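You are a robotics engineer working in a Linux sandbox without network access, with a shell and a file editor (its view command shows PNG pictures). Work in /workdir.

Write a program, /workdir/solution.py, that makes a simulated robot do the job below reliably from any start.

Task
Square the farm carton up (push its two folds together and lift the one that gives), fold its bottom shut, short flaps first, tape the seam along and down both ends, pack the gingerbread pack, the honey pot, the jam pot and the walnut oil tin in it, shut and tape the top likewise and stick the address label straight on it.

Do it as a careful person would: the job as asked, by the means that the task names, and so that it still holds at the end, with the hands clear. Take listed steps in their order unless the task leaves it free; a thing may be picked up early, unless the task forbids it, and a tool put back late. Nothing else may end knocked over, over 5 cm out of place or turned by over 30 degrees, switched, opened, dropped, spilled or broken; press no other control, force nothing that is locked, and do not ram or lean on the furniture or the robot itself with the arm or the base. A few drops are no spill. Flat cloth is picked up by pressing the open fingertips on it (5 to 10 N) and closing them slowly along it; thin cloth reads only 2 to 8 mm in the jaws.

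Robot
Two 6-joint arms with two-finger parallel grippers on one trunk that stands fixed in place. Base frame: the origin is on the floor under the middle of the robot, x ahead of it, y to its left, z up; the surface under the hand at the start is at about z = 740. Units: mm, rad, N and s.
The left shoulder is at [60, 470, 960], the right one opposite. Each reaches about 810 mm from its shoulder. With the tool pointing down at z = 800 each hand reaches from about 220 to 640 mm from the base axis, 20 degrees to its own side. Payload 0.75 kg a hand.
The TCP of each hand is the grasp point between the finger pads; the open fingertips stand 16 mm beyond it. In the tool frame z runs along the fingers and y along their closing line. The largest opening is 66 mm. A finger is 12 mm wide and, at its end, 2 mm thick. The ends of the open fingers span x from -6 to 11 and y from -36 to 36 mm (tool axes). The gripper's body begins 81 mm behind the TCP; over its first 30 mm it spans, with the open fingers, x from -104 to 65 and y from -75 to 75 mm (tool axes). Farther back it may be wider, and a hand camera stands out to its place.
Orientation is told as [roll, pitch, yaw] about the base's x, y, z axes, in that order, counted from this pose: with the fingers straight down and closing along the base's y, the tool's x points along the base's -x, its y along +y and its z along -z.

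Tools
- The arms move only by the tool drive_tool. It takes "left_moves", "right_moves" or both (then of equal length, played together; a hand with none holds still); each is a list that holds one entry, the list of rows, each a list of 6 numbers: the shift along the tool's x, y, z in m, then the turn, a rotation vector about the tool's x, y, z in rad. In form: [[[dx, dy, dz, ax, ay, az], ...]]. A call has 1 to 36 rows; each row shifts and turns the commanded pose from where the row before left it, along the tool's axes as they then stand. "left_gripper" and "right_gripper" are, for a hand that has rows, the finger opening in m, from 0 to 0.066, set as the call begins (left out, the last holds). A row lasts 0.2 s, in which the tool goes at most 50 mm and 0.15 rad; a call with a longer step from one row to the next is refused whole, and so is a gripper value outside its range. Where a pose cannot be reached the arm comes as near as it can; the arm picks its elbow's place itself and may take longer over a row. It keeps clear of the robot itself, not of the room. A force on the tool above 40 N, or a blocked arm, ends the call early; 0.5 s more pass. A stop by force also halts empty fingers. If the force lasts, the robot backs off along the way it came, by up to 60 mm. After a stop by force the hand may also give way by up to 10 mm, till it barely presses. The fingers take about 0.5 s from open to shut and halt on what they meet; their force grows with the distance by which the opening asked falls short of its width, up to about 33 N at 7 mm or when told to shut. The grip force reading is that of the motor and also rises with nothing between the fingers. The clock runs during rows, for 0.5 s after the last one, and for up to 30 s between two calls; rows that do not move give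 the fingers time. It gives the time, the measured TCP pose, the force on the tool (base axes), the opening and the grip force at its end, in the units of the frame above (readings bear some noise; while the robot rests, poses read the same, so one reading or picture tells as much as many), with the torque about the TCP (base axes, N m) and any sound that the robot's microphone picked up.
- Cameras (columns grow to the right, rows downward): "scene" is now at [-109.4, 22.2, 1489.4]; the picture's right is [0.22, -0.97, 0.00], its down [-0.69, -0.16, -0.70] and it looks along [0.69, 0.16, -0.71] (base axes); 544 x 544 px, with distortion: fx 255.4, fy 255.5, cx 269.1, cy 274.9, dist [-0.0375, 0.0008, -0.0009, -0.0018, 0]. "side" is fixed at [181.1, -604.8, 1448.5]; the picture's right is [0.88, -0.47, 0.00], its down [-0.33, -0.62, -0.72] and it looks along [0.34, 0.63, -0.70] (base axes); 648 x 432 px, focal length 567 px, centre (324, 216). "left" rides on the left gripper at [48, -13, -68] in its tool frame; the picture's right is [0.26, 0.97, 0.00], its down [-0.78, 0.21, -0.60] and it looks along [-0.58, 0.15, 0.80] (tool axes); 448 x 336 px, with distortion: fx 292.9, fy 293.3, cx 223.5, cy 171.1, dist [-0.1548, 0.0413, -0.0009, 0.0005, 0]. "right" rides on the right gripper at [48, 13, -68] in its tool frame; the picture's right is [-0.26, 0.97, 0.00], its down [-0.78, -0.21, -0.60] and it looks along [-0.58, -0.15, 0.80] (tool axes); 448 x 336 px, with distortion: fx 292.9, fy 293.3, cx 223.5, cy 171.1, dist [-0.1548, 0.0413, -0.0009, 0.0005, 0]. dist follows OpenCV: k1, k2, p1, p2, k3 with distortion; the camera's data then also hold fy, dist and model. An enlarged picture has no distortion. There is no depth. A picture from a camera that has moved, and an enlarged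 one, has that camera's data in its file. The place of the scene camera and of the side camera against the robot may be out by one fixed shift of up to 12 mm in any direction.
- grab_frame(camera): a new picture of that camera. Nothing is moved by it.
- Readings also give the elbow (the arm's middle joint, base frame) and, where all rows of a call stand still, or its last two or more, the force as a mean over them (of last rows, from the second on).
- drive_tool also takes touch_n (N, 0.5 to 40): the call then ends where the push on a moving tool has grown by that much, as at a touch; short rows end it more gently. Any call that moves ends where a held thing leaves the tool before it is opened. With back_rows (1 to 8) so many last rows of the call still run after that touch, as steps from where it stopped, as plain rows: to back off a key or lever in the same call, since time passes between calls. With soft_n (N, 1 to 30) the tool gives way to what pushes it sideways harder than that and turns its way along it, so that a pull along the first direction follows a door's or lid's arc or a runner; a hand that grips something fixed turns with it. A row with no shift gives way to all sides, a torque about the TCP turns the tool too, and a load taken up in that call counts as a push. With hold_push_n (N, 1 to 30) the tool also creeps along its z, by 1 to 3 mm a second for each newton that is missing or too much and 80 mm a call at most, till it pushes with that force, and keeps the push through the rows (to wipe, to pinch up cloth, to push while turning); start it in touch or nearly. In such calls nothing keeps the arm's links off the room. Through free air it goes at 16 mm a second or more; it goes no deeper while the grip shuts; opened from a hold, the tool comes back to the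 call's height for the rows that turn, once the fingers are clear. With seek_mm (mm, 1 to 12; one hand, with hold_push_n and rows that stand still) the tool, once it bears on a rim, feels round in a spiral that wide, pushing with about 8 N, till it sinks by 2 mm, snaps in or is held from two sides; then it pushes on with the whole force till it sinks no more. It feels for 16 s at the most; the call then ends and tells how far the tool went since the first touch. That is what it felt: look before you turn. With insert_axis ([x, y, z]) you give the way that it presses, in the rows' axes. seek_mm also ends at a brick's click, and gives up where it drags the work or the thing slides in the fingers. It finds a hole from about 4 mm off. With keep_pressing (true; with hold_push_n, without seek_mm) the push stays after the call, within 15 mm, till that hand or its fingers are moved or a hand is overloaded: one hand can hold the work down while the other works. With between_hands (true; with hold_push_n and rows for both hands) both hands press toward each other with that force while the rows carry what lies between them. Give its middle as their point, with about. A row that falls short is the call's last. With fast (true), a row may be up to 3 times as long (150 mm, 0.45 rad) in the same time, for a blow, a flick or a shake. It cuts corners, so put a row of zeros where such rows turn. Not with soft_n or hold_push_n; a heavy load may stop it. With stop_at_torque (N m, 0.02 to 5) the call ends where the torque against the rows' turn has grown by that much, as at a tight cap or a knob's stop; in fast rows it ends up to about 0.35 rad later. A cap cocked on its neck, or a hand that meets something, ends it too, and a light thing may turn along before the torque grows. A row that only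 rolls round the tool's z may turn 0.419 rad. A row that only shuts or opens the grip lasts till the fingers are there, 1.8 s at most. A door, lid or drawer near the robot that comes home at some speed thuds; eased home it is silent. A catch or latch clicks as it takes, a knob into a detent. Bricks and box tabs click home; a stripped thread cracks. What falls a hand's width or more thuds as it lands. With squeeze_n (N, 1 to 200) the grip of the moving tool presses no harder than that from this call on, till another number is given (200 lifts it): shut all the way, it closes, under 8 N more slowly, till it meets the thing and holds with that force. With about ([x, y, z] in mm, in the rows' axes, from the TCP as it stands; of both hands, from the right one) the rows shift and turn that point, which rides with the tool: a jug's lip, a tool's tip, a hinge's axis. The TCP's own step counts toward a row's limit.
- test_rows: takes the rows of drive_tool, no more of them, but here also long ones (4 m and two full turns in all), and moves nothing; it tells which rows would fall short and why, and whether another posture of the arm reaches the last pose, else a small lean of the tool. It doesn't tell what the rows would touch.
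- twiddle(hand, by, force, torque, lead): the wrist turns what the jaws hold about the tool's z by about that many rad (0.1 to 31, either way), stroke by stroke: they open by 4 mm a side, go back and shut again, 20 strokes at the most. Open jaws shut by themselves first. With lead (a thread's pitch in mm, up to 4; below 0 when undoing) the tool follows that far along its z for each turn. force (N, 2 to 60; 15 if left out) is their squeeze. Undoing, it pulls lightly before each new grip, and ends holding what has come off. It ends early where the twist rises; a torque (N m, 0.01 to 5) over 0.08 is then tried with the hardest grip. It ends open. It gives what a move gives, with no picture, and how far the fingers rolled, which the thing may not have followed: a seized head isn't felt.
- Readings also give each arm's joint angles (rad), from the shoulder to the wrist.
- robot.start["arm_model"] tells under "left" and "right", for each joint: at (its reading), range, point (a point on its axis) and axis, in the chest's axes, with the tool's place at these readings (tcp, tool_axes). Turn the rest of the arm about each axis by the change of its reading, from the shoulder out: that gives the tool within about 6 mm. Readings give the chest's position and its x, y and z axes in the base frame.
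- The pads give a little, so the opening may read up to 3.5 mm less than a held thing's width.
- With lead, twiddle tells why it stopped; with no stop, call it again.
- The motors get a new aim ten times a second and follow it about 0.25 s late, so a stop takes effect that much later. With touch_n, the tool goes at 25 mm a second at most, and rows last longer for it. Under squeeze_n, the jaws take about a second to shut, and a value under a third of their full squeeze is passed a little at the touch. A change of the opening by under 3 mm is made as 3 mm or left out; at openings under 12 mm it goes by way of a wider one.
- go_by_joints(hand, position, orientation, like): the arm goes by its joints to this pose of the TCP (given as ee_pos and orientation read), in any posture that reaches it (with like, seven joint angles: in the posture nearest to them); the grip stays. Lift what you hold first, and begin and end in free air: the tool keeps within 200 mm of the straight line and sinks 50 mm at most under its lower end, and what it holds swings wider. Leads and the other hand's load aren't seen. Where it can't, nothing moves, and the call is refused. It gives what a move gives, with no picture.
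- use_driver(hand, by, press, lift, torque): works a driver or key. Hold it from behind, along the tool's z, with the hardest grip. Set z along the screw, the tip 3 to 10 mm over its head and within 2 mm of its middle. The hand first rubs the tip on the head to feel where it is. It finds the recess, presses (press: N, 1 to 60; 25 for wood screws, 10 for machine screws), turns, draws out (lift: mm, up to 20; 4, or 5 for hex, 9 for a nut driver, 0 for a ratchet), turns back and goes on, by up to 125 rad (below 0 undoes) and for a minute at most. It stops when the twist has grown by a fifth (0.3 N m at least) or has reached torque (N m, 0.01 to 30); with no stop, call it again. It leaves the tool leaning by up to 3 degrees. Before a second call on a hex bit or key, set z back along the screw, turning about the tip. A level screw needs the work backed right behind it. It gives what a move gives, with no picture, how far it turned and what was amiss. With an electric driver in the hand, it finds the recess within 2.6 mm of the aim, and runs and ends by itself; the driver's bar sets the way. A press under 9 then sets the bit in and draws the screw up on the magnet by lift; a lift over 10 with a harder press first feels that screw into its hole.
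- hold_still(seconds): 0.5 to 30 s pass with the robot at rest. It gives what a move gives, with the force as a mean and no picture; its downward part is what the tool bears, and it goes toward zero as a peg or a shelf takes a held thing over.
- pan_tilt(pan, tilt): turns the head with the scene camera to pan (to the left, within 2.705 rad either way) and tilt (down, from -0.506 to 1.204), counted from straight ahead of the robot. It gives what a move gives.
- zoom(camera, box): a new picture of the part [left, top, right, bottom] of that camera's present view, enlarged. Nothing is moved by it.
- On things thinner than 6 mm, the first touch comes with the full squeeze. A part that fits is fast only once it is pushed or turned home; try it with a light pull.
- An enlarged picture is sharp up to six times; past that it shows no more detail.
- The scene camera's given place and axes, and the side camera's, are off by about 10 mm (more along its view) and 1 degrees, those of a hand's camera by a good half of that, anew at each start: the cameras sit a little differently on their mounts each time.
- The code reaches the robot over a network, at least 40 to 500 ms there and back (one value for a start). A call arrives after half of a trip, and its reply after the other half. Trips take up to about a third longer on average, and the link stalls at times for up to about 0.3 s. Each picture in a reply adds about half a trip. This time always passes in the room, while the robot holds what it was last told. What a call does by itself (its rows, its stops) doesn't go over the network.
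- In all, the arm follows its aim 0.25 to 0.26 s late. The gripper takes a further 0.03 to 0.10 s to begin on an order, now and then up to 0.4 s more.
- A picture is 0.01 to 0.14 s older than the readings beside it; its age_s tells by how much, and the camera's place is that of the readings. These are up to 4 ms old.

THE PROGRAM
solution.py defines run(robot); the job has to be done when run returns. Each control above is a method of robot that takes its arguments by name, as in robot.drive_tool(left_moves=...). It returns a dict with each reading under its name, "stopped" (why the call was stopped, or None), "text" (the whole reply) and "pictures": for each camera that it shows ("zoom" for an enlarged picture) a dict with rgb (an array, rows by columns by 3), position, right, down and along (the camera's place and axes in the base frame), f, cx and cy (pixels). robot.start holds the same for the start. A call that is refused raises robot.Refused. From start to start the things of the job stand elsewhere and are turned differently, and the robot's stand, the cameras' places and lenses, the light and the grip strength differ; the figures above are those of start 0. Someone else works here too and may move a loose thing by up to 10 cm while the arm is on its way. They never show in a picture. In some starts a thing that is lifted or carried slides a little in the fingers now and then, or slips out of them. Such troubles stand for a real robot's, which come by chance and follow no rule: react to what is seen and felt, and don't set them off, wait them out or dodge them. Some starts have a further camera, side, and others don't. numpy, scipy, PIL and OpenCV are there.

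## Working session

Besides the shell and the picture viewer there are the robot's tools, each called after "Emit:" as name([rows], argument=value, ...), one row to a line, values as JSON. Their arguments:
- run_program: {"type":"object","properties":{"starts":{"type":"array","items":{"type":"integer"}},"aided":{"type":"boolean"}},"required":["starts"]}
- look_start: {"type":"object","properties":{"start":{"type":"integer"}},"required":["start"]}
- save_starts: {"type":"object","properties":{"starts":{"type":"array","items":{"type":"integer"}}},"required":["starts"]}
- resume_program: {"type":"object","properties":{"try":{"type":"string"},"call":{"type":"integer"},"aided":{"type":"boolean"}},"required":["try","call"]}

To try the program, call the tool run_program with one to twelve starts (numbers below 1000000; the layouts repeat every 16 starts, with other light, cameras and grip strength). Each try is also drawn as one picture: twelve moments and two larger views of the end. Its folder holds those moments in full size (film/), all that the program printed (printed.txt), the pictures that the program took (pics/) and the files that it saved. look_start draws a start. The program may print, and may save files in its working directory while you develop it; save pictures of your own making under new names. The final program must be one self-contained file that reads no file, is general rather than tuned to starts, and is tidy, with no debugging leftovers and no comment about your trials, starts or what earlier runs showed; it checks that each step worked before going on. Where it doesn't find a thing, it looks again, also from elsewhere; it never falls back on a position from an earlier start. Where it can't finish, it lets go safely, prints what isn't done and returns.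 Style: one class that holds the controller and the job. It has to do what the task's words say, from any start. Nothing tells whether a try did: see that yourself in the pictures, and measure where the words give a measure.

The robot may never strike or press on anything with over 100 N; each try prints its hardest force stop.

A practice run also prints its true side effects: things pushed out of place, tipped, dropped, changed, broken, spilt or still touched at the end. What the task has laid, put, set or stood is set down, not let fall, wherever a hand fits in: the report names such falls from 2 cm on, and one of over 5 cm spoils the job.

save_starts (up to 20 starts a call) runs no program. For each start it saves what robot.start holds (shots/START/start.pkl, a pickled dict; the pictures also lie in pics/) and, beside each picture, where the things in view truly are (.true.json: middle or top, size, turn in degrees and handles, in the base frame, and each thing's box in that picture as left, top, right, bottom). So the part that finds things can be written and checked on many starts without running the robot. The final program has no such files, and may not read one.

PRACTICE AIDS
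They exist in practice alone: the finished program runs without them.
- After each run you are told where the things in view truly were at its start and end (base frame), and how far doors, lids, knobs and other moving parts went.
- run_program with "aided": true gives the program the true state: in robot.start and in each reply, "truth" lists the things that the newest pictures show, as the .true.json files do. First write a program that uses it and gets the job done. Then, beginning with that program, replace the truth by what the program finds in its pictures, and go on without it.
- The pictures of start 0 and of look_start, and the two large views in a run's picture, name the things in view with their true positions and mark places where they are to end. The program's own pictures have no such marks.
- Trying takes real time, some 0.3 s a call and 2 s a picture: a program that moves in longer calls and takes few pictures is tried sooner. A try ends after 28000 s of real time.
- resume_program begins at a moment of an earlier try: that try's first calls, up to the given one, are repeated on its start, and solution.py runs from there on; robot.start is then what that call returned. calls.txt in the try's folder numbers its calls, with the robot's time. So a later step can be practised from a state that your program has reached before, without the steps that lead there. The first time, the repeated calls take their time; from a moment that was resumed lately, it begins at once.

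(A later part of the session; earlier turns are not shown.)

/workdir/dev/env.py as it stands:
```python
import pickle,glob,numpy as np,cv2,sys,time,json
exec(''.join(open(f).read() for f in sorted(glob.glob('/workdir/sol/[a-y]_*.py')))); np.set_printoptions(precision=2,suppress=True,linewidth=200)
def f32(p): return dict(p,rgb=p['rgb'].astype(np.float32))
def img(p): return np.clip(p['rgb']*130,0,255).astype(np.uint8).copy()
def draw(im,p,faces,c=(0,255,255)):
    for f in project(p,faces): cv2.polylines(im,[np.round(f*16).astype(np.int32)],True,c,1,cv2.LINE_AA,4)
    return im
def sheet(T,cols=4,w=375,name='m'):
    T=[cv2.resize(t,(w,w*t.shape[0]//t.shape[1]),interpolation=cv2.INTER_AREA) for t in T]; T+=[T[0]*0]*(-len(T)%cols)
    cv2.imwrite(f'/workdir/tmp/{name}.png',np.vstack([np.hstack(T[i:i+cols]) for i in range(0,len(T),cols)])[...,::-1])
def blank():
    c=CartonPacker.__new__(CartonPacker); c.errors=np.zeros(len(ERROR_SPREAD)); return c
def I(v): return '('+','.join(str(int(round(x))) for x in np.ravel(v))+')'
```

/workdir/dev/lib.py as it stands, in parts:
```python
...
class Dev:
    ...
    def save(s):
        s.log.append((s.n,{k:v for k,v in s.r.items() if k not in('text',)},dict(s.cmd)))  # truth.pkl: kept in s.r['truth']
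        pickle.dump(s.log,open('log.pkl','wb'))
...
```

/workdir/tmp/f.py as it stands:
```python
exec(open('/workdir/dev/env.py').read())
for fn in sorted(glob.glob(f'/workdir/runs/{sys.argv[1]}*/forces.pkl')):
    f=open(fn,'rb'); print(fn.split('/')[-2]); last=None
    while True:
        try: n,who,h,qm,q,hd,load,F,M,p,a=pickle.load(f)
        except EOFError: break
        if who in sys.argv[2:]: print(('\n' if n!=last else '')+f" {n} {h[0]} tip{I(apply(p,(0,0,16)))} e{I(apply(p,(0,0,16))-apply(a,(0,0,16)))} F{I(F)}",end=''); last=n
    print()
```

Emit:
run_program(starts=[48,49,50,51,52,53,55,61], aided=true)

```text
start 48: the program ran to its end; ended at 959 s after 617 calls; force stops 0; side effects: fp oil was dropped, not set down; walnut oil tin was let fall 18 cm into its place; picture: runs/141_start48/film.png
truly, at the start (base frame, mm): farm carton middle [375.0, 26.0, 742.0], turned -11.0 degrees; gingerbread pack middle [371.0, 338.0, 761.0], turned 119.0 degrees; farm carton inside top [365.0, -22.0, 823.0], turned -11.0 degrees; honey pot middle [317.0, -242.0, 769.0], turned 121.0 degrees; jam pot middle [633.0, -263.0, 769.0], turned -9.0 degrees; walnut oil tin middle [270.0, 254.0, 774.0], turned -99.0 degrees; address label middle [544.0, 269.0, 815.0], turned -104.0 degrees; farm carton front bottom flap middle [356.0, -68.0, 742.0], turned to 0.0 degrees (shut 90.0, open 0.0); farm carton left bottom flap middle [327.0, -58.0, 748.0], turned to 0.0 degrees (shut 90.0, open 0.0); farm carton back bottom flap middle [513.0, -100.0, 751.0], turned to 0.0 degrees (shut 90.0, open 0.0); farm carton left wall middle [346.0, 32.0, 748.0], turned to 2.0 degrees (shut 90.0, open 0.0); farm carton left top flap middle [364.0, 123.0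, 748.0], turned to 0.0 degrees (shut 90.0, open 0.0); farm carton back wall middle [532.0, -5.0, 751.0], turned to 178.0 degrees (shut 90.0, open 0.0); farm carton front top flap middle [394.0, 121.0, 742.0], turned to 0.0 degrees (shut 90.0, open 0.0); label feeder middle [576.0, 261.0, 777.0], turned -104.0 degrees; red tape gun middle [453.0, -437.0, 769.0], turned 4.0 degrees
truly, at the end (base frame, mm): farm carton middle [282.0, -77.0, 797.0], turned 164.0 degrees; gingerbread pack middle [359.0, -13.0, 768.0], turned 76.0 degrees; farm carton inside top [304.0, 2.0, 748.0], turned 164.0 degrees; honey pot middle [311.0, 32.0, 772.0], turned 136.0 degrees; jam pot middle [297.0, -28.0, 772.0], turned -4.0 degrees; walnut oil tin middle [219.0, -20.0, 762.0], turned -12.0 degrees; address label middle [544.0, 269.0, 815.0], turned -104.0 degrees; red tape gun middle [461.0, -438.0, 769.0], turned 2.0 degrees; farm carton back top flap middle [331.0, 111.0, 879.0], turned to -49.6 degrees (shut 90.0, open 0.0)
truly, parts that move: farm carton front bottom flap turns from 90 (shut) to 0 (open) degrees: 0 at the start, -8.6 to 90.3 on the way, 90 at the end; farm carton left bottom flap turns from 90 (shut) to 0 (open) degrees: 0 at the start, 0 to 115.2 on the way, 89.7 at the end; farm carton back bottom flap turns from 90 (shut) to 0 (open) degrees: 0 at the start, -8.9 to 90.3 on the way, 90 at the end; farm carton left wall turns from 90 (shut) to 0 (open) degrees: 2 at the start, 2 to 131 on the way, 88.3 at the end; farm carton left top flap turns from 90 (shut) to 0 (open) degrees: 0 at the start, 0 to 0.4 on the way, 0.3 at the end; farm carton back wall turns from 90 (shut) to 0 (open) degrees: 178 at the start, 49 to 178 on the way, 91.7 at the end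; farm carton front top flap turns from 90 (shut) to 0 (open) degrees: 0 at the start, -98 to 3.8 on the way, -49.3 at the end; farm carton back top flap turns from 90 (shut) to 0 (open) degrees: 0 at the start, -98.4 to 1.8 on the way, -49.6 at the end
== cal 60   pry 165 195 (396,-13,0) 8.8 True (9)
== squared 204 == folded 269  R(-128,-9,-51)== taped 338 324:snap
== over 365   still 378 gingerbread pack 0.96 62 False
  jump 382 gingerbread pack (371,341,119) (383,437,116)
  #441 run/run/steps/pack_all/pack STOPPED in row 24 (left hand): the held thing left the tool; the commanded pose is now the
  back_off 441 
  jump 464 walnut oil tin (271,257,81) (276,-23,72)
  still 489 walnut oil tin 0.00 19 False
  back_off 502 the walnut oil tin is awkward to reach
  still 536 walnut oil tin 0.00 14 False
  still 553 walnut oil tin 0.17 46 False
  still 570 walnut oil tin 0.17 43 False
FAILED Failed packed 441:thud the walnut oil tin can't be found ['pack_all', 'pack', 'move_aside', 'pick', 'pick', 'find', 'find']
#614 l p(330,471,1130) e(0,1,0) r(0,0,0) F(6,0,2) w65.8
#614 r p(331,-471,1131) e(1,-1,1) r(0,0,0) F(7,0,6) w65.8
     bt=-50 ('(282,-77,797)', 164.0, 90)

start 49: the program ran to its end; ended at 220 s after 190 calls; force stops 0; side effects: none; picture: runs/141_start49/film.png
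truly, at the start (base frame, mm): farm carton middle [450.0, -90.0, 742.0], turned -90.0 degrees; gingerbread pack middle [327.0, 157.0, 761.0], turned 119.0 degrees; farm carton inside top [400.0, -90.0, 823.0], turned -90.0 degrees; honey pot middle [379.0, -433.0, 769.0], turned -105.0 degrees; jam pot middle [498.0, -404.0, 769.0], turned 65.0 degrees; walnut oil tin middle [377.0, 294.0, 774.0], turned -36.0 degrees; address label middle [548.0, 150.0, 815.0], turned -90.0 degrees; farm carton left bottom flap middle [358.0, -60.0, 748.0], turned to 0.0 degrees (shut 90.0, open 0.0); farm carton left wall middle [450.0, -60.0, 748.0], turned to 2.0 degrees (shut 90.0, open 0.0); farm carton front bottom flap middle [354.0, -90.0, 742.0], turned to 0.0 degrees (shut 90.0, open 0.0); label feeder middle [581.0, 150.0, 777.0], turned -90.0 degrees; farm carton back bottom flap middle [354.0, -250.0, 751.0], turned to 0.0 degrees (shut 90.0, open 0.0); farm carton left top flap middle [542.0, -60.0, 748.0], turned to 0.0 degrees (shut 90.0, open 0.0); farm carton back wall middle [450.0, -250.0, 751.0], turned to 178.0 degrees (shut 90.0, open 0.0); farm carton front top flap middle [546.0, -90.0, 742.0], turned to 0.0 degrees (shut 90.0, open 0.0); farm carton back top flap middle [546.0, -250.0, 751.0], turned to 0.0 degrees (shut 90.0, open 0.0)
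truly, at the end (base frame, mm): farm carton middle [361.0, -372.0, 781.0], turned -82.0 degrees; gingerbread pack middle [296.0, 356.0, 761.0], turned 45.0 degrees; jam pot middle [501.0, -406.0, 769.0], turned 60.0 degrees; walnut oil tin middle [377.0, 294.0, 774.0], turned -36.0 degrees; address label middle [548.0, 150.0, 815.0], turned -90.0 degrees; farm carton back wall middle [350.0, -347.0, 943.0], turned to 100.8 degrees (shut 90.0, open 0.0); farm carton back bottom flap middle [255.0, -363.0, 938.0], turned to 0.1 degrees (shut 90.0, open 0.0); farm carton right wall middle [371.0, -464.0, 899.0], turned to 79.2 degrees (shut 90.0, open 0.0); farm carton right bottom flap middle [280.0, -479.0, 895.0], turned to 0.1 degrees (shut 90.0, open 0.0); farm carton back top flap middle [445.0, -332.0, 947.0], turned to 0.1 degrees (shut 90.0, open 0.0); farm carton right top flap middle [462.0, -449.0, 903.0], turned to -0.0 degrees (shut 90.0, open 0.0); farm carton front bottom flap middle [266.0, -387.0, 778.0], turned to 1.3 degrees (shut 90.0, open 0.0); farm carton left wall middle [340.0, -255.0, 825.0], turned to 79.2 degrees (shut 90.0, open 0.0); farm carton left bottom flap middle [249.0, -270.0, 820.0], turned to 0.1 degrees (shut 90.0, open 0.0); farm carton front top flap middle [456.0, -356.0, 786.0], turned to 1.4 degrees (shut 90.0, open 0.0); farm carton left top flap middle [431.0, -240.0, 829.0], turned to 0.0 degrees (shut 90.0, open 0.0)
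truly, parts that move: farm carton left bottom flap turns from 90 (shut) to 0 (open) degrees: 0 at the start, 0 to 0.1 on the way, 0.1 at the end; farm carton left wall turns from 90 (shut) to 0 (open) degrees: 2 at the start, 2 to 134.8 on the way, 79.2 at the end; farm carton front bottom flap turns from 90 (shut) to 0 (open) degrees: 0 at the start, 0 to 2.1 on the way, 1.3 at the end; farm carton back bottom flap turns from 90 (shut) to 0 (open) degrees: 0 at the start, 0 to 0.1 on the way, 0.1 at the end; farm carton left top flap turns from 90 (shut) to 0 (open) degrees: 0 at the start, 0 to 0 on the way, 0 at the end; farm carton back wall turns from 90 (shut) to 0 (open) degrees: 178 at the start, 45.2 to 178 on the way, 100.8 at the end; farm carton front top flap turns from 90 (shut) to 0 (open) degrees: 0 at the start, 0 to 1.8 on the way, 1.4 at the end; farm carton back top flap turns from 90 (shut) to 0 (open) degrees: 0 at the start, 0 to 0.1 on the way, 0.1 at the end
== cal 60   jump 78 gingerbread pack (300,355,45) (281,347,41)
  pry 119 149 (387,-57,5) 8.8 True (9)
   159 s side (397,-56,5) 72 (0,0,0,0) 0.000 (62,389) 
FAILED Failed squared the flat carton can't be found ['square_up', 'make_room', 'find', 'find']
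#187 l p(330,472,1131) e(0,2,1) r(0,-1,0) F(6,0,3) w66.0
#187 r p(331,-470,1131) e(1,0,1) r(0,0,0) F(8,0,7) w66.0
     bb=0 bt=0 bw=101 fb=1 ft=1 lb=0 lt=0 lw=79 rb=0 rt=-0 rw=79 ('(361,-372,781)', -82.0, 20)

start 50: the program ran to its end; ended at 921 s after 537 calls; force stops 0; side effects: none; picture: runs/141_start50/film.png
truly, at the start (base frame, mm): farm carton middle [449.0, 17.0, 742.0], turned -93.0 degrees; gingerbread pack middle [274.0, 55.0, 761.0], turned 98.0 degrees; farm carton inside top [400.0, 20.0, 823.0], turned -93.0 degrees; honey pot middle [322.0, -289.0, 769.0], turned -107.0 degrees; jam pot middle [443.0, -315.0, 769.0], turned -101.0 degrees; walnut oil tin middle [444.0, 340.0, 774.0], turned 4.0 degrees; address label middle [554.0, 194.0, 815.0], turned -92.0 degrees; farm carton left bottom flap middle [358.0, 52.0, 748.0], turned to 0.0 degrees (shut 90.0, open 0.0); farm carton left wall middle [451.0, 47.0, 748.0], turned to 2.0 degrees (shut 90.0, open 0.0); farm carton front bottom flap middle [353.0, 22.0, 742.0], turned to 0.0 degrees (shut 90.0, open 0.0); label feeder middle [587.0, 193.0, 777.0], turned -92.0 degrees; farm carton left top flap middle [543.0, 43.0, 748.0], turned to 0.0 degrees (shut 90.0, open 0.0); farm carton front top flap middle [545.0, 12.0, 742.0], turned to 0.0 degrees (shut 90.0, open 0.0); farm carton back bottom flap middle [345.0, -137.0, 751.0], turned to 0.0 degrees (shut 90.0, open 0.0); farm carton right bottom flap middle [347.0, -168.0, 745.0], turned to -0.0 degrees (shut 90.0, open 0.0); farm carton back wall middle [441.0, -142.0, 751.0], turned to 178.0 degrees (shut 90.0, open 0.0)
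truly, at the end (base frame, mm): farm carton middle [356.0, -85.0, 797.0], turned 172.0 degrees; gingerbread pack middle [425.0, -14.0, 768.0], turned 82.0 degrees; farm carton inside top [368.0, -4.0, 748.0], turned 172.0 degrees; honey pot middle [369.0, 26.0, 772.0], turned -100.0 degrees; jam pot middle [362.0, -35.0, 772.0], turned -94.0 degrees; walnut oil tin middle [303.0, 5.0, 782.0], turned -7.0 degrees; address label middle [367.0, 32.0, 855.0], turned -98.0 degrees; red tape gun middle [500.0, -454.0, 769.0], turned 0.0 degrees
truly, parts that move: farm carton left bottom flap turns from 90 (shut) to 0 (open) degrees: 0 at the start, 0 to 115.4 on the way, 89.7 at the end; farm carton left wall turns from 90 (shut) to 0 (open) degrees: 2 at the start, 2 to 131.1 on the way, 88.4 at the end; farm carton front bottom flap turns from 90 (shut) to 0 (open) degrees: 0 at the start, -8.8 to 90.3 on the way, 90 at the end; farm carton left top flap turns from 90 (shut) to 0 (open) degrees: 0 at the start, 0 to 112.6 on the way, 90 at the end; farm carton front top flap turns from 90 (shut) to 0 (open) degrees: 0 at the start, -100.6 to 90.3 on the way, 90 at the end; farm carton back bottom flap turns from 90 (shut) to 0 (open) degrees: 0 at the start, -10.1 to 90.3 on the way, 90 at the end; farm carton right bottom flap turns from 90 (shut) to 0 (open) degrees: -0 at the start, -2.4 to 116.9 on the way, 89.7 at the end; farm carton back wall turns from 90 (shut) to 0 (open) degrees: 178 at the start, 48.9 to 178 on the way, 91.6 at the end
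== cal 60   still 84 gingerbread pack 0.91 48 False
  jump 88 gingerbread pack (274,53,98) (269,147,98)
  pry 142 170 (393,-13,5) 8.8 True (11)
== squared 179 == folded 244  R(-126,-7,-45)== taped 312 298:snap
== over 339 == packed 415  R(-123,0,-40)== taped2 489 475:snap  plan (-15, 30, 0)  label (0,0) -0.2  label (0,1) -0.3 == label 535
      ('(356,-85,797)', 172.0, 90)

start 51: the program ran to its end; ended at 1402 s after 755 calls; force stops 0; side effects: none; picture: runs/141_start51/film.png
truly, at the start (base frame, mm): gingerbread pack middle [309.0, 289.0, 761.0], turned -1.0 degrees; farm carton inside top [437.0, -22.0, 823.0], turned -173.0 degrees; honey pot middle [239.0, -318.0, 769.0], turned 131.0 degrees; jam pot middle [433.0, -260.0, 769.0], turned -171.0 degrees; walnut oil tin middle [292.0, 142.0, 774.0], turned -47.0 degrees; address label middle [483.0, 212.0, 815.0], turned -63.0 degrees; farm carton back bottom flap middle [273.0, 4.0, 751.0], turned to 0.0 degrees (shut 90.0, open 0.0); farm carton front bottom flap middle [431.0, 24.0, 742.0], turned to 0.0 degrees (shut 90.0, open 0.0); farm carton back top flap middle [297.0, -187.0, 751.0], turned to 0.0 degrees (shut 90.0, open 0.0); label feeder middle [512.0, 227.0, 777.0], turned -63.0 degrees; farm carton right bottom flap middle [243.0, -4.0, 745.0], turned to -0.0 degrees (shut 90.0, open 0.0); farm carton left bottom flap middle [462.0, 24.0, 748.0], turned to 0.0 degrees (shut 90.0, open 0.0); farm carton back wall middle [285.0, -92.0, 751.0], turned to 178.0 degrees (shut 90.0, open 0.0); farm carton front top flap middle [456.0, -167.0, 742.0], turned to 0.0 degrees (shut 90.0, open 0.0); farm carton left top flap middle [485.0, -160.0, 748.0], turned to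 0.0 degrees (shut 90.0, open 0.0); farm carton left wall middle [473.0, -68.0, 748.0], turned to 2.0 degrees (shut 90.0, open 0.0)
truly, at the end (base frame, mm): farm carton middle [352.0, -92.0, 797.0], turned 171.0 degrees; gingerbread pack middle [425.0, -18.0, 768.0], turned 80.0 degrees; farm carton inside top [364.0, -11.0, 748.0], turned 171.0 degrees; walnut oil tin middle [300.0, 0.0, 782.0], turned -11.0 degrees; address label middle [483.0, 212.0, 815.0], turned -63.0 degrees; red tape gun middle [354.0, -501.0, 769.0], turned -4.0 degrees
truly, parts that move: farm carton back bottom flap turns from 90 (shut) to 0 (open) degrees: 0 at the start, -9.8 to 90.3 on the way, 90 at the end; farm carton front bottom flap turns from 90 (shut) to 0 (open) degrees: 0 at the start, -9.4 to 90.3 on the way, 90 at the end; farm carton back top flap turns from 90 (shut) to 0 (open) degrees: 0 at the start, -98.6 to 90.3 on the way, 90.3 at the end; farm carton right bottom flap turns from 90 (shut) to 0 (open) degrees: -0 at the start, -0.7 to 116.3 on the way, 89.7 at the end; farm carton left bottom flap turns from 90 (shut) to 0 (open) degrees: 0 at the start, 0 to 115.4 on the way, 89.7 at the end; farm carton back wall turns from 90 (shut) to 0 (open) degrees: 178 at the start, 49.5 to 178 on the way, 91.5 at the end; farm carton front top flap turns from 90 (shut) to 0 (open) degrees: 0 at the start, -97.9 to 90.3 on the way, 89.8 at the end; farm carton left top flap turns from 90 (shut) to 0 (open) degrees: 0 at the start, 0 to 112.5 on the way, 90 at the end
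== cal 60   jump 74 jam pot (430,-259,0) (387,-286,0)
  pry 184 210 (315,4,5) 8.8 True (17)
== squared 219 == folded 284  R(-126,-5,-46)== taped 355 341:snap
== over 382 == packed 458  R(-123,-15,-36)  back_off 524 a pose was out of reach
  jump 534 tape gun (347,-499,-2) (369,-492,-6)
 g595(-190,-10)(13,-6) R(-117,-1,-35) R(-119,0,-33) g732(-189,-11)(13,-6) R(-118,0,-34)FAILED Failed taped2 497:r 498:r 501:r 502:rr 505:rr 506:r 518:r 523:snap 569:r 570:r 573:r 574:rr 577:rr 578:r 597:r 598:r 600:snapr 602:snap 642:r 643:r 646:r 647:rrr 650:rr 651:r 661:r 662:r 665:snapr 666:snap 706:r 707:r 710:r 711:rr 713:r 714:rr 715:r 734:r 735:r 738:snapr 739:snap the tape doesn't hold ['<lambda>', 'seal']
#752 l p(329,471,1130) e(-1,1,0) r(0,0,0) F(0,0,-6) w0.0
#752 r p(331,-470,1131) e(1,0,1) r(0,0,0) F(-6,-1,-5) w49.6
      ('(352,-92,797)', 171.0, 90)

start 52: the program ran to its end; ended at 1234 s after 715 calls; force stops 0; side effects: none; picture: runs/141_start52/film.png
truly, at the start (base frame, mm): farm carton middle [353.0, 99.0, 742.0], turned -107.0 degrees; gingerbread pack middle [310.0, 414.0, 761.0], turned 126.0 degrees; farm carton inside top [306.0, 114.0, 823.0], turned -107.0 degrees; honey pot middle [361.0, -263.0, 769.0], turned 77.0 degrees; jam pot middle [251.0, -282.0, 769.0], turned -79.0 degrees; walnut oil tin middle [342.0, 295.0, 774.0], turned 13.0 degrees; address label middle [539.0, 184.0, 815.0], turned -72.0 degrees; farm carton back wall middle [305.0, -53.0, 751.0], turned to 178.0 degrees (shut 90.0, open 0.0); farm carton back top flap middle [397.0, -82.0, 751.0], turned to 0.0 degrees (shut 90.0, open 0.0); farm carton back bottom flap middle [213.0, -24.0, 751.0], turned to 0.0 degrees (shut 90.0, open 0.0); farm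 carton front top flap middle [445.0, 70.0, 742.0], turned to 0.0 degrees (shut 90.0, open 0.0); farm carton left wall middle [362.0, 128.0, 748.0], turned to 2.0 degrees (shut 90.0, open 0.0); farm carton left top flap middle [450.0, 100.0, 748.0], turned to 0.0 degrees (shut 90.0, open 0.0); farm carton left bottom flap middle [274.0, 156.0, 748.0], turned to 0.0 degrees (shut 90.0, open 0.0); farm carton front bottom flap middle [261.0, 128.0, 742.0], turned to 0.0 degrees (shut 90.0, open 0.0); label feeder middle [570.0, 195.0, 777.0], turned -72.0 degrees
truly, at the end (base frame, mm): farm carton middle [347.0, -84.0, 797.0], turned 172.0 degrees; gingerbread pack middle [417.0, -10.0, 768.0], turned 81.0 degrees; farm carton inside top [358.0, -3.0, 748.0], turned 172.0 degrees; honey pot middle [361.0, 27.0, 772.0], turned 88.0 degrees; jam pot middle [351.0, -36.0, 772.0], turned -71.0 degrees; walnut oil tin middle [293.0, 6.0, 782.0], turned -7.0 degrees; address label middle [363.0, 35.0, 855.0], turned -97.0 degrees; red tape gun middle [409.0, -448.0, 769.0], turned 4.0 degrees
truly, parts that move: farm carton back wall turns from 90 (shut) to 0 (open) degrees: 178 at the start, 49 to 178 on the way, 91.7 at the end; farm carton back top flap turns from 90 (shut) to 0 (open) degrees: 0 at the start, -99 to 90.3 on the way, 90.3 at the end; farm carton back bottom flap turns from 90 (shut) to 0 (open) degrees: 0 at the start, -7.4 to 90.3 on the way, 90 at the end; farm carton front top flap turns from 90 (shut) to 0 (open) degrees: 0 at the start, -100.2 to 90.3 on the way, 89.9 at the end; farm carton left wall turns from 90 (shut) to 0 (open) degrees: 2 at the start, 2 to 131 on the way, 88.3 at the end; farm carton left top flap turns from 90 (shut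) to 0 (open) degrees: 0 at the start, 0 to 112 on the way, 90 at the end; farm carton left bottom flap turns from 90 (shut) to 0 (open) degrees: 0 at the start, -0.3 to 115.8 on the way, 89.7 at the end; farm carton front bottom flap turns from 90 (shut) to 0 (open) degrees: 0 at the start, -9.2 to 90.3 on the way, 90 at the end
== cal 60   still 68 jam pot 0.58 0 False
  still 76 jam pot 0.58 1 False
  still 84 jam pot 0.55 0 False
  still 106 honey pot 0.00 242 False
  jump 112 honey pot (369,-262,0) (322,-336,0)
  pry 147 177 (353,-8,-1) 8.8 False (6)
  pry 179 204 (348,3,0) 9.6 True (12)
== squared 213 == folded 278  R(-128,-2,-45)== taped 351 337:snap
== over 378 == packed 454  R(-124,2,-44) R(-124,-1,-41) R(-132,-1,-50)== taped2 667 517:snapr 519:snap 583:snapr 585:snap 653:snap  plan (-15, 30, 0)  label (3,3) -0.1  label (3,3) 0.1 == label 713
      ('(347,-84,797)', 172.0, 90)

start 53: the program ran to its end; ended at 910 s after 533 calls; force stops 0; side effects: none; picture: runs/141_start53/film.png
truly, at the start (base frame, mm): farm carton middle [435.0, -48.0, 742.0], turned -94.0 degrees; gingerbread pack middle [317.0, 349.0, 761.0], turned 128.0 degrees; farm carton inside top [385.0, -45.0, 823.0], turned -94.0 degrees; honey pot middle [341.0, -358.0, 769.0], turned 92.0 degrees; jam pot middle [490.0, -348.0, 769.0], turned -120.0 degrees; walnut oil tin middle [268.0, 179.0, 774.0], turned 74.0 degrees; address label middle [469.0, 261.0, 815.0], turned -82.0 degrees; label feeder middle [502.0, 265.0, 777.0], turned -82.0 degrees; farm carton left bottom flap middle [344.0, -12.0, 748.0], turned to 0.0 degrees (shut 90.0, open 0.0); farm carton left wall middle [436.0, -18.0, 748.0], turned to 2.0 degrees (shut 90.0, open 0.0);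 farm carton front bottom flap middle [338.0, -42.0, 742.0], turned to 0.0 degrees (shut 90.0, open 0.0); farm carton left top flap middle [529.0, -24.0, 748.0], turned to 0.0 degrees (shut 90.0, open 0.0); farm carton back bottom flap middle [328.0, -201.0, 751.0], turned to 0.0 degrees (shut 90.0, open 0.0); farm carton front top flap middle [531.0, -54.0, 742.0], turned to 0.0 degrees (shut 90.0, open 0.0); farm carton back wall middle [424.0, -208.0, 751.0], turned to 178.0 degrees (shut 90.0, open 0.0); farm carton back top flap middle [521.0, -214.0, 751.0], turned to 0.0 degrees (shut 90.0, open 0.0)
truly, at the end (base frame, mm): farm carton middle [352.0, -101.0, 797.0], turned 175.0 degrees; gingerbread pack middle [423.0, -25.0, 768.0], turned 86.0 degrees; farm carton inside top [359.0, -20.0, 748.0], turned 175.0 degrees; honey pot middle [360.0, 10.0, 772.0], turned 102.0 degrees; jam pot middle [358.0, -50.0, 772.0], turned -109.0 degrees; walnut oil tin middle [286.0, -1.0, 782.0], turned 173.0 degrees; address label middle [361.0, 18.0, 855.0], turned -94.0 degrees; red tape gun middle [410.0, -523.0, 769.0], turned 7.0 degrees; label feeder middle [502.0, 265.0, 777.0], turned -82.0 degrees
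truly, parts that move: farm carton left bottom flap turns from 90 (shut) to 0 (open) degrees: 0 at the start, 0 to 115.5 on the way, 89.7 at the end; farm carton left wall turns from 90 (shut) to 0 (open) degrees: 2 at the start, 2 to 130.1 on the way, 88.5 at the end; farm carton front bottom flap turns from 90 (shut) to 0 (open) degrees: 0 at the start, -9.1 to 90.3 on the way, 90 at the end; farm carton left top flap turns from 90 (shut) to 0 (open) degrees: 0 at the start, 0 to 114 on the way, 90 at the end; farm carton back bottom flap turns from 90 (shut) to 0 (open) degrees: 0 at the start, -10.7 to 90.3 on the way, 90 at the end; farm carton front top flap turns from 90 (shut) to 0 (open) degrees: 0 at the start, -98.9 to 90.3 on the way, 89.9 at the end; farm carton back wall turns from 90 (shut) to 0 (open) degrees: 178 at the start, 49.9 to 178 on the way, 91.5 at the end; farm carton back top flap turns from 90 (shut) to 0 (open) degrees: 0 at the start, -97.7 to 90.3 on the way, 90.3 at the end
== cal 60   pry 116 143 (403,-30,-5) 8.8 True (12)
== squared 152 == folded 217  R(-123,-3,-42)== taped 285 271:snap
== over 312   still 325 gingerbread pack 0.89 56 False
  jump 329 gingerbread pack (320,345,128) (347,395,130)
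== packed 406  R(-123,-13,-36)== taped2 485 471:snap  plan (-15, 30, 0)  label (2,1) 0.4  label (2,1) 0.4 == label 531
      ('(352,-101,797)', 175.0, 90)

start 55: the program ran to its end; ended at 79 s after 67 calls; force stops 0; side effects: none; picture: runs/141_start55/film.png
truly, at the start (base frame, mm): farm carton middle [355.0, 1.0, 742.0], turned -98.0 degrees; gingerbread pack middle [386.0, 346.0, 761.0], turned -158.0 degrees; farm carton inside top [306.0, 7.0, 823.0], turned -98.0 degrees; honey pot middle [367.0, -349.0, 769.0], turned 76.0 degrees; jam pot middle [553.0, -354.0, 769.0], turned -130.0 degrees; walnut oil tin middle [630.0, 96.0, 774.0], turned 21.0 degrees; address label middle [470.0, 186.0, 815.0], turned -92.0 degrees; farm carton back wall middle [333.0, -158.0, 751.0], turned to 178.0 degrees (shut 90.0, open 0.0); farm carton back bottom flap middle [238.0, -145.0, 751.0], turned to 0.0 degrees (shut 90.0, open 0.0); farm carton back top flap middle [429.0, -171.0, 751.0], turned to 0.0 degrees (shut 90.0, open 0.0); farm carton left bottom flap middle [268.0, 43.0, 748.0], turned to 0.0 degrees (shut 90.0, open 0.0); farm carton left wall middle [359.0, 30.0, 748.0], turned to 2.0 degrees (shut 90.0, open 0.0); label feeder middle [503.0, 184.0, 777.0], turned -92.0 degrees; farm carton front bottom flap middle [260.0, 14.0, 742.0], turned to 0.0 degrees (shut 90.0, open 0.0); farm carton front top flap middle [450.0, -13.0, 742.0], turned to 0.0 degrees (shut 90.0, open 0.0); farm carton left top flap middle [451.0, 18.0, 748.0], turned to 0.0 degrees (shut 90.0, open 0.0)
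truly, at the end (base frame, mm): farm carton middle [355.0, 1.0, 742.0], turned -98.0 degrees; gingerbread pack middle [386.0, 346.0, 761.0], turned -158.0 degrees; farm carton inside top [306.0, 7.0, 823.0], turned -98.0 degrees; honey pot middle [367.0, -349.0, 769.0], turned 76.0 degrees; jam pot middle [553.0, -354.0, 769.0], turned -130.0 degrees; walnut oil tin middle [630.0, 96.0, 774.0], turned 21.0 degrees; address label middle [470.0, 186.0, 815.0], turned -92.0 degrees; red tape gun middle [425.0, -559.0, 769.0], turned 6.0 degrees
truly, parts that move: farm carton back wall turns from 90 (shut) to 0 (open) degrees: 178 at the start, 178 to 178 on the way, 178 at the end; farm carton back bottom flap turns from 90 (shut) to 0 (open) degrees: 0 at the start, 0 to 0 on the way, 0 at the end; farm carton back top flap turns from 90 (shut) to 0 (open) degrees: 0 at the start, 0 to 0 on the way, 0 at the end; farm carton left bottom flap turns from 90 (shut) to 0 (open) degrees: 0 at the start, 0 to 0 on the way, 0 at the end; farm carton left wall turns from 90 (shut) to 0 (open) degrees: 2 at the start, 2 to 2 on the way, 2 at the end; farm carton front bottom flap turns from 90 (shut) to 0 (open) degrees: 0 at the start, 0 to 0 on the way, 0 at the end; farm carton front top flap turns from 90 (shut) to 0 (open) degrees: 0 at the start, 0 to 0 on the way, 0 at the end; farm carton left top flap turns from 90 (shut) to 0 (open) degrees: 0 at the start, 0 to 0 on the way, 0 at the end
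== cal 60 FAILED Failed squared the honey pot can't be moved aside ['square_up', 'make_room', 'move_aside', 'pick', 'pick', 'chosen', 'choose']
#64 l p(328,470,1130) e(-2,0,0) r(0,0,0) F(-4,-1,-4) w66.1
#64 r p(328,-470,1130) e(-2,0,0) r(0,0,0) F(-5,-2,-8) w66.1
      ('(355,1,742)', -98.0, 0)

start 61: the program ran to its end; ended at 1013 s after 533 calls; force stops 0; side effects: none; picture: runs/141_start61/film.png
truly, at the start (base frame, mm): gingerbread pack middle [252.0, 254.0, 761.0], turned -9.0 degrees; farm carton inside top [255.0, 34.0, 823.0], turned -79.0 degrees; honey pot middle [326.0, -258.0, 769.0], turned -73.0 degrees; jam pot middle [480.0, -259.0, 769.0], turned -63.0 degrees; walnut oil tin middle [340.0, 421.0, 774.0], turned -41.0 degrees; address label middle [520.0, 270.0, 815.0], turned -67.0 degrees; farm carton back wall middle [336.0, -113.0, 751.0], turned to 178.0 degrees (shut 90.0, open 0.0); farm carton back top flap middle [430.0, -94.0, 751.0], turned to 0.0 degrees (shut 90.0, open 0.0); farm carton right wall middle [342.0, -143.0, 745.0], turned to 2.0 degrees (shut 90.0, open 0.0); farm carton right top flap middle [432.0, -124.0, 745.0], turned to -0.0 degrees (shut 90.0, open 0.0); farm carton back bottom flap middle [241.0, -132.0, 751.0], turned to 0.0 degrees (shut 90.0, open 0.0); farm carton right bottom flap middle [251.0, -161.0, 745.0], turned to -0.0 degrees (shut 90.0, open 0.0); farm carton front top flap middle [398.0, 63.0, 742.0], turned to 0.0 degrees (shut 90.0, open 0.0); farm carton left wall middle [298.0, 73.0, 748.0], turned to 2.0 degrees (shut 90.0, open 0.0); farm carton left top flap middle [389.0, 92.0, 748.0], turned to 0.0 degrees (shut 90.0, open 0.0); label feeder middle [550.0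, 283.0, 777.0], turned -67.0 degrees
truly, at the end (base frame, mm): farm carton middle [341.0, -83.0, 797.0], turned 171.0 degrees; gingerbread pack middle [415.0, -8.0, 768.0], turned 80.0 degrees; farm carton inside top [354.0, -2.0, 748.0], turned 171.0 degrees; honey pot middle [355.0, 26.0, 772.0], turned -81.0 degrees; jam pot middle [348.0, -32.0, 772.0], turned -56.0 degrees; walnut oil tin middle [293.0, 7.0, 782.0], turned -9.0 degrees; address label middle [360.0, 34.0, 855.0], turned -99.0 degrees; red tape gun middle [463.0, -419.0, 769.0], turned 3.0 degrees
truly, parts that move: farm carton back wall turns from 90 (shut) to 0 (open) degrees: 178 at the start, 49.6 to 178 on the way, 92.2 at the end; farm carton back top flap turns from 90 (shut) to 0 (open) degrees: 0 at the start, -99.9 to 90.3 on the way, 90.3 at the end; farm carton right wall turns from 90 (shut) to 0 (open) degrees: 2 at the start, 2 to 130.4 on the way, 87.8 at the end; farm carton right top flap turns from 90 (shut) to 0 (open) degrees: -0 at the start, -0 to 113.3 on the way, 90 at the end; farm carton back bottom flap turns from 90 (shut) to 0 (open) degrees: 0 at the start, -10.6 to 90.3 on the way, 90 at the end; farm carton right bottom flap turns from 90 (shut) to 0 (open) degrees: -0 at the start, -2.4 to 118.2 on the way, 89.7 at the end; farm carton front top flap turns from 90 (shut) to 0 (open) degrees: 0 at the start, -99.5 to 90.3 on the way, 90 at the end; farm carton left wall turns from 90 (shut) to 0 (open) degrees: 2 at the start, 2 to 130.4 on the way, 87.8 at the end
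== cal 60   pry 115 142 (385,-14,-1) 8.8 True (9)
== squared 151 == folded 216  R(-116,-16,-28)== taped 293 279:snap
== over 320 == packed 396  R(-114,1,-20)== taped2 485 471:snap  plan (-15, 30, 0)  label (4,1) 0.1  label (4,2) 0.3 == label 531
      ('(341,-83,797)', 171.0, 90)
```

```bash
cd /workdir && python3 - <<'E'
import glob
from PIL import Image
key=lambda f:int(f.split('/')[-1].split('_')[0])
fs=[sorted(glob.glob(f'runs/141_start{r}/pics/*zoom*.png'),key=key)[k] for r,k in ((50,-1),(51,-1),(52,-1),(53,-1),(61,-1),(48,-1),(49,-1),(55,-2))]
im=Image.new('RGB',(1500,750))
for i,f in enumerate(fs):
    a=Image.open(f); w,h=a.size
    if i<5: a=a.crop((w*0.2,h*0.25,w*0.8,h*0.85))
    im.paste(a.resize((375,375),Image.LANCZOS),(i%4*375,i//4*375))
im.save('tmp/m.png')
E
python3 tmp/f.py 141_start49 overfold; python3 tmp/f.py 141_start50 overfold
```

```text
141_start49

 150 r tip(401,-187,904) e(3,-4,2) F(-7,-7,1)
 151 l tip(393,-2,896) e(10,11,-9) F(-2,17,-7)
 152 l tip(380,50,784) e(2,-1,0) F(-5,6,4)
 153 l tip(380,51,748) e(1,-2,1) F(-6,4,5) 153 r tip(397,-163,901) e(0,-2,-1) F(-8,-8,-1)
 154 r tip(399,-192,960) e(1,-1,-2) F(-1,1,-8)
 155 l tip(379,125,946) e(1,2,0) F(0,-1,-6)
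141_start50

 171 r tip(407,-140,906) e(3,-1,4) F(-8,-7,0)
 172 l tip(388,31,903) e(-1,0,-2) F(0,2,-6)
 173 l tip(386,97,783) e(2,3,-2) F(-6,6,4)
 174 l tip(384,98,745) e(1,2,-1) F(-5,3,4) 174 r tip(403,-118,905) e(-1,-1,3) F(-7,-6,2)
 175 r tip(404,-148,961) e(1,-1,-1) F(0,0,-6)
 176 l tip(383,169,946) e(0,2,0) F(-1,-1,-5)
```

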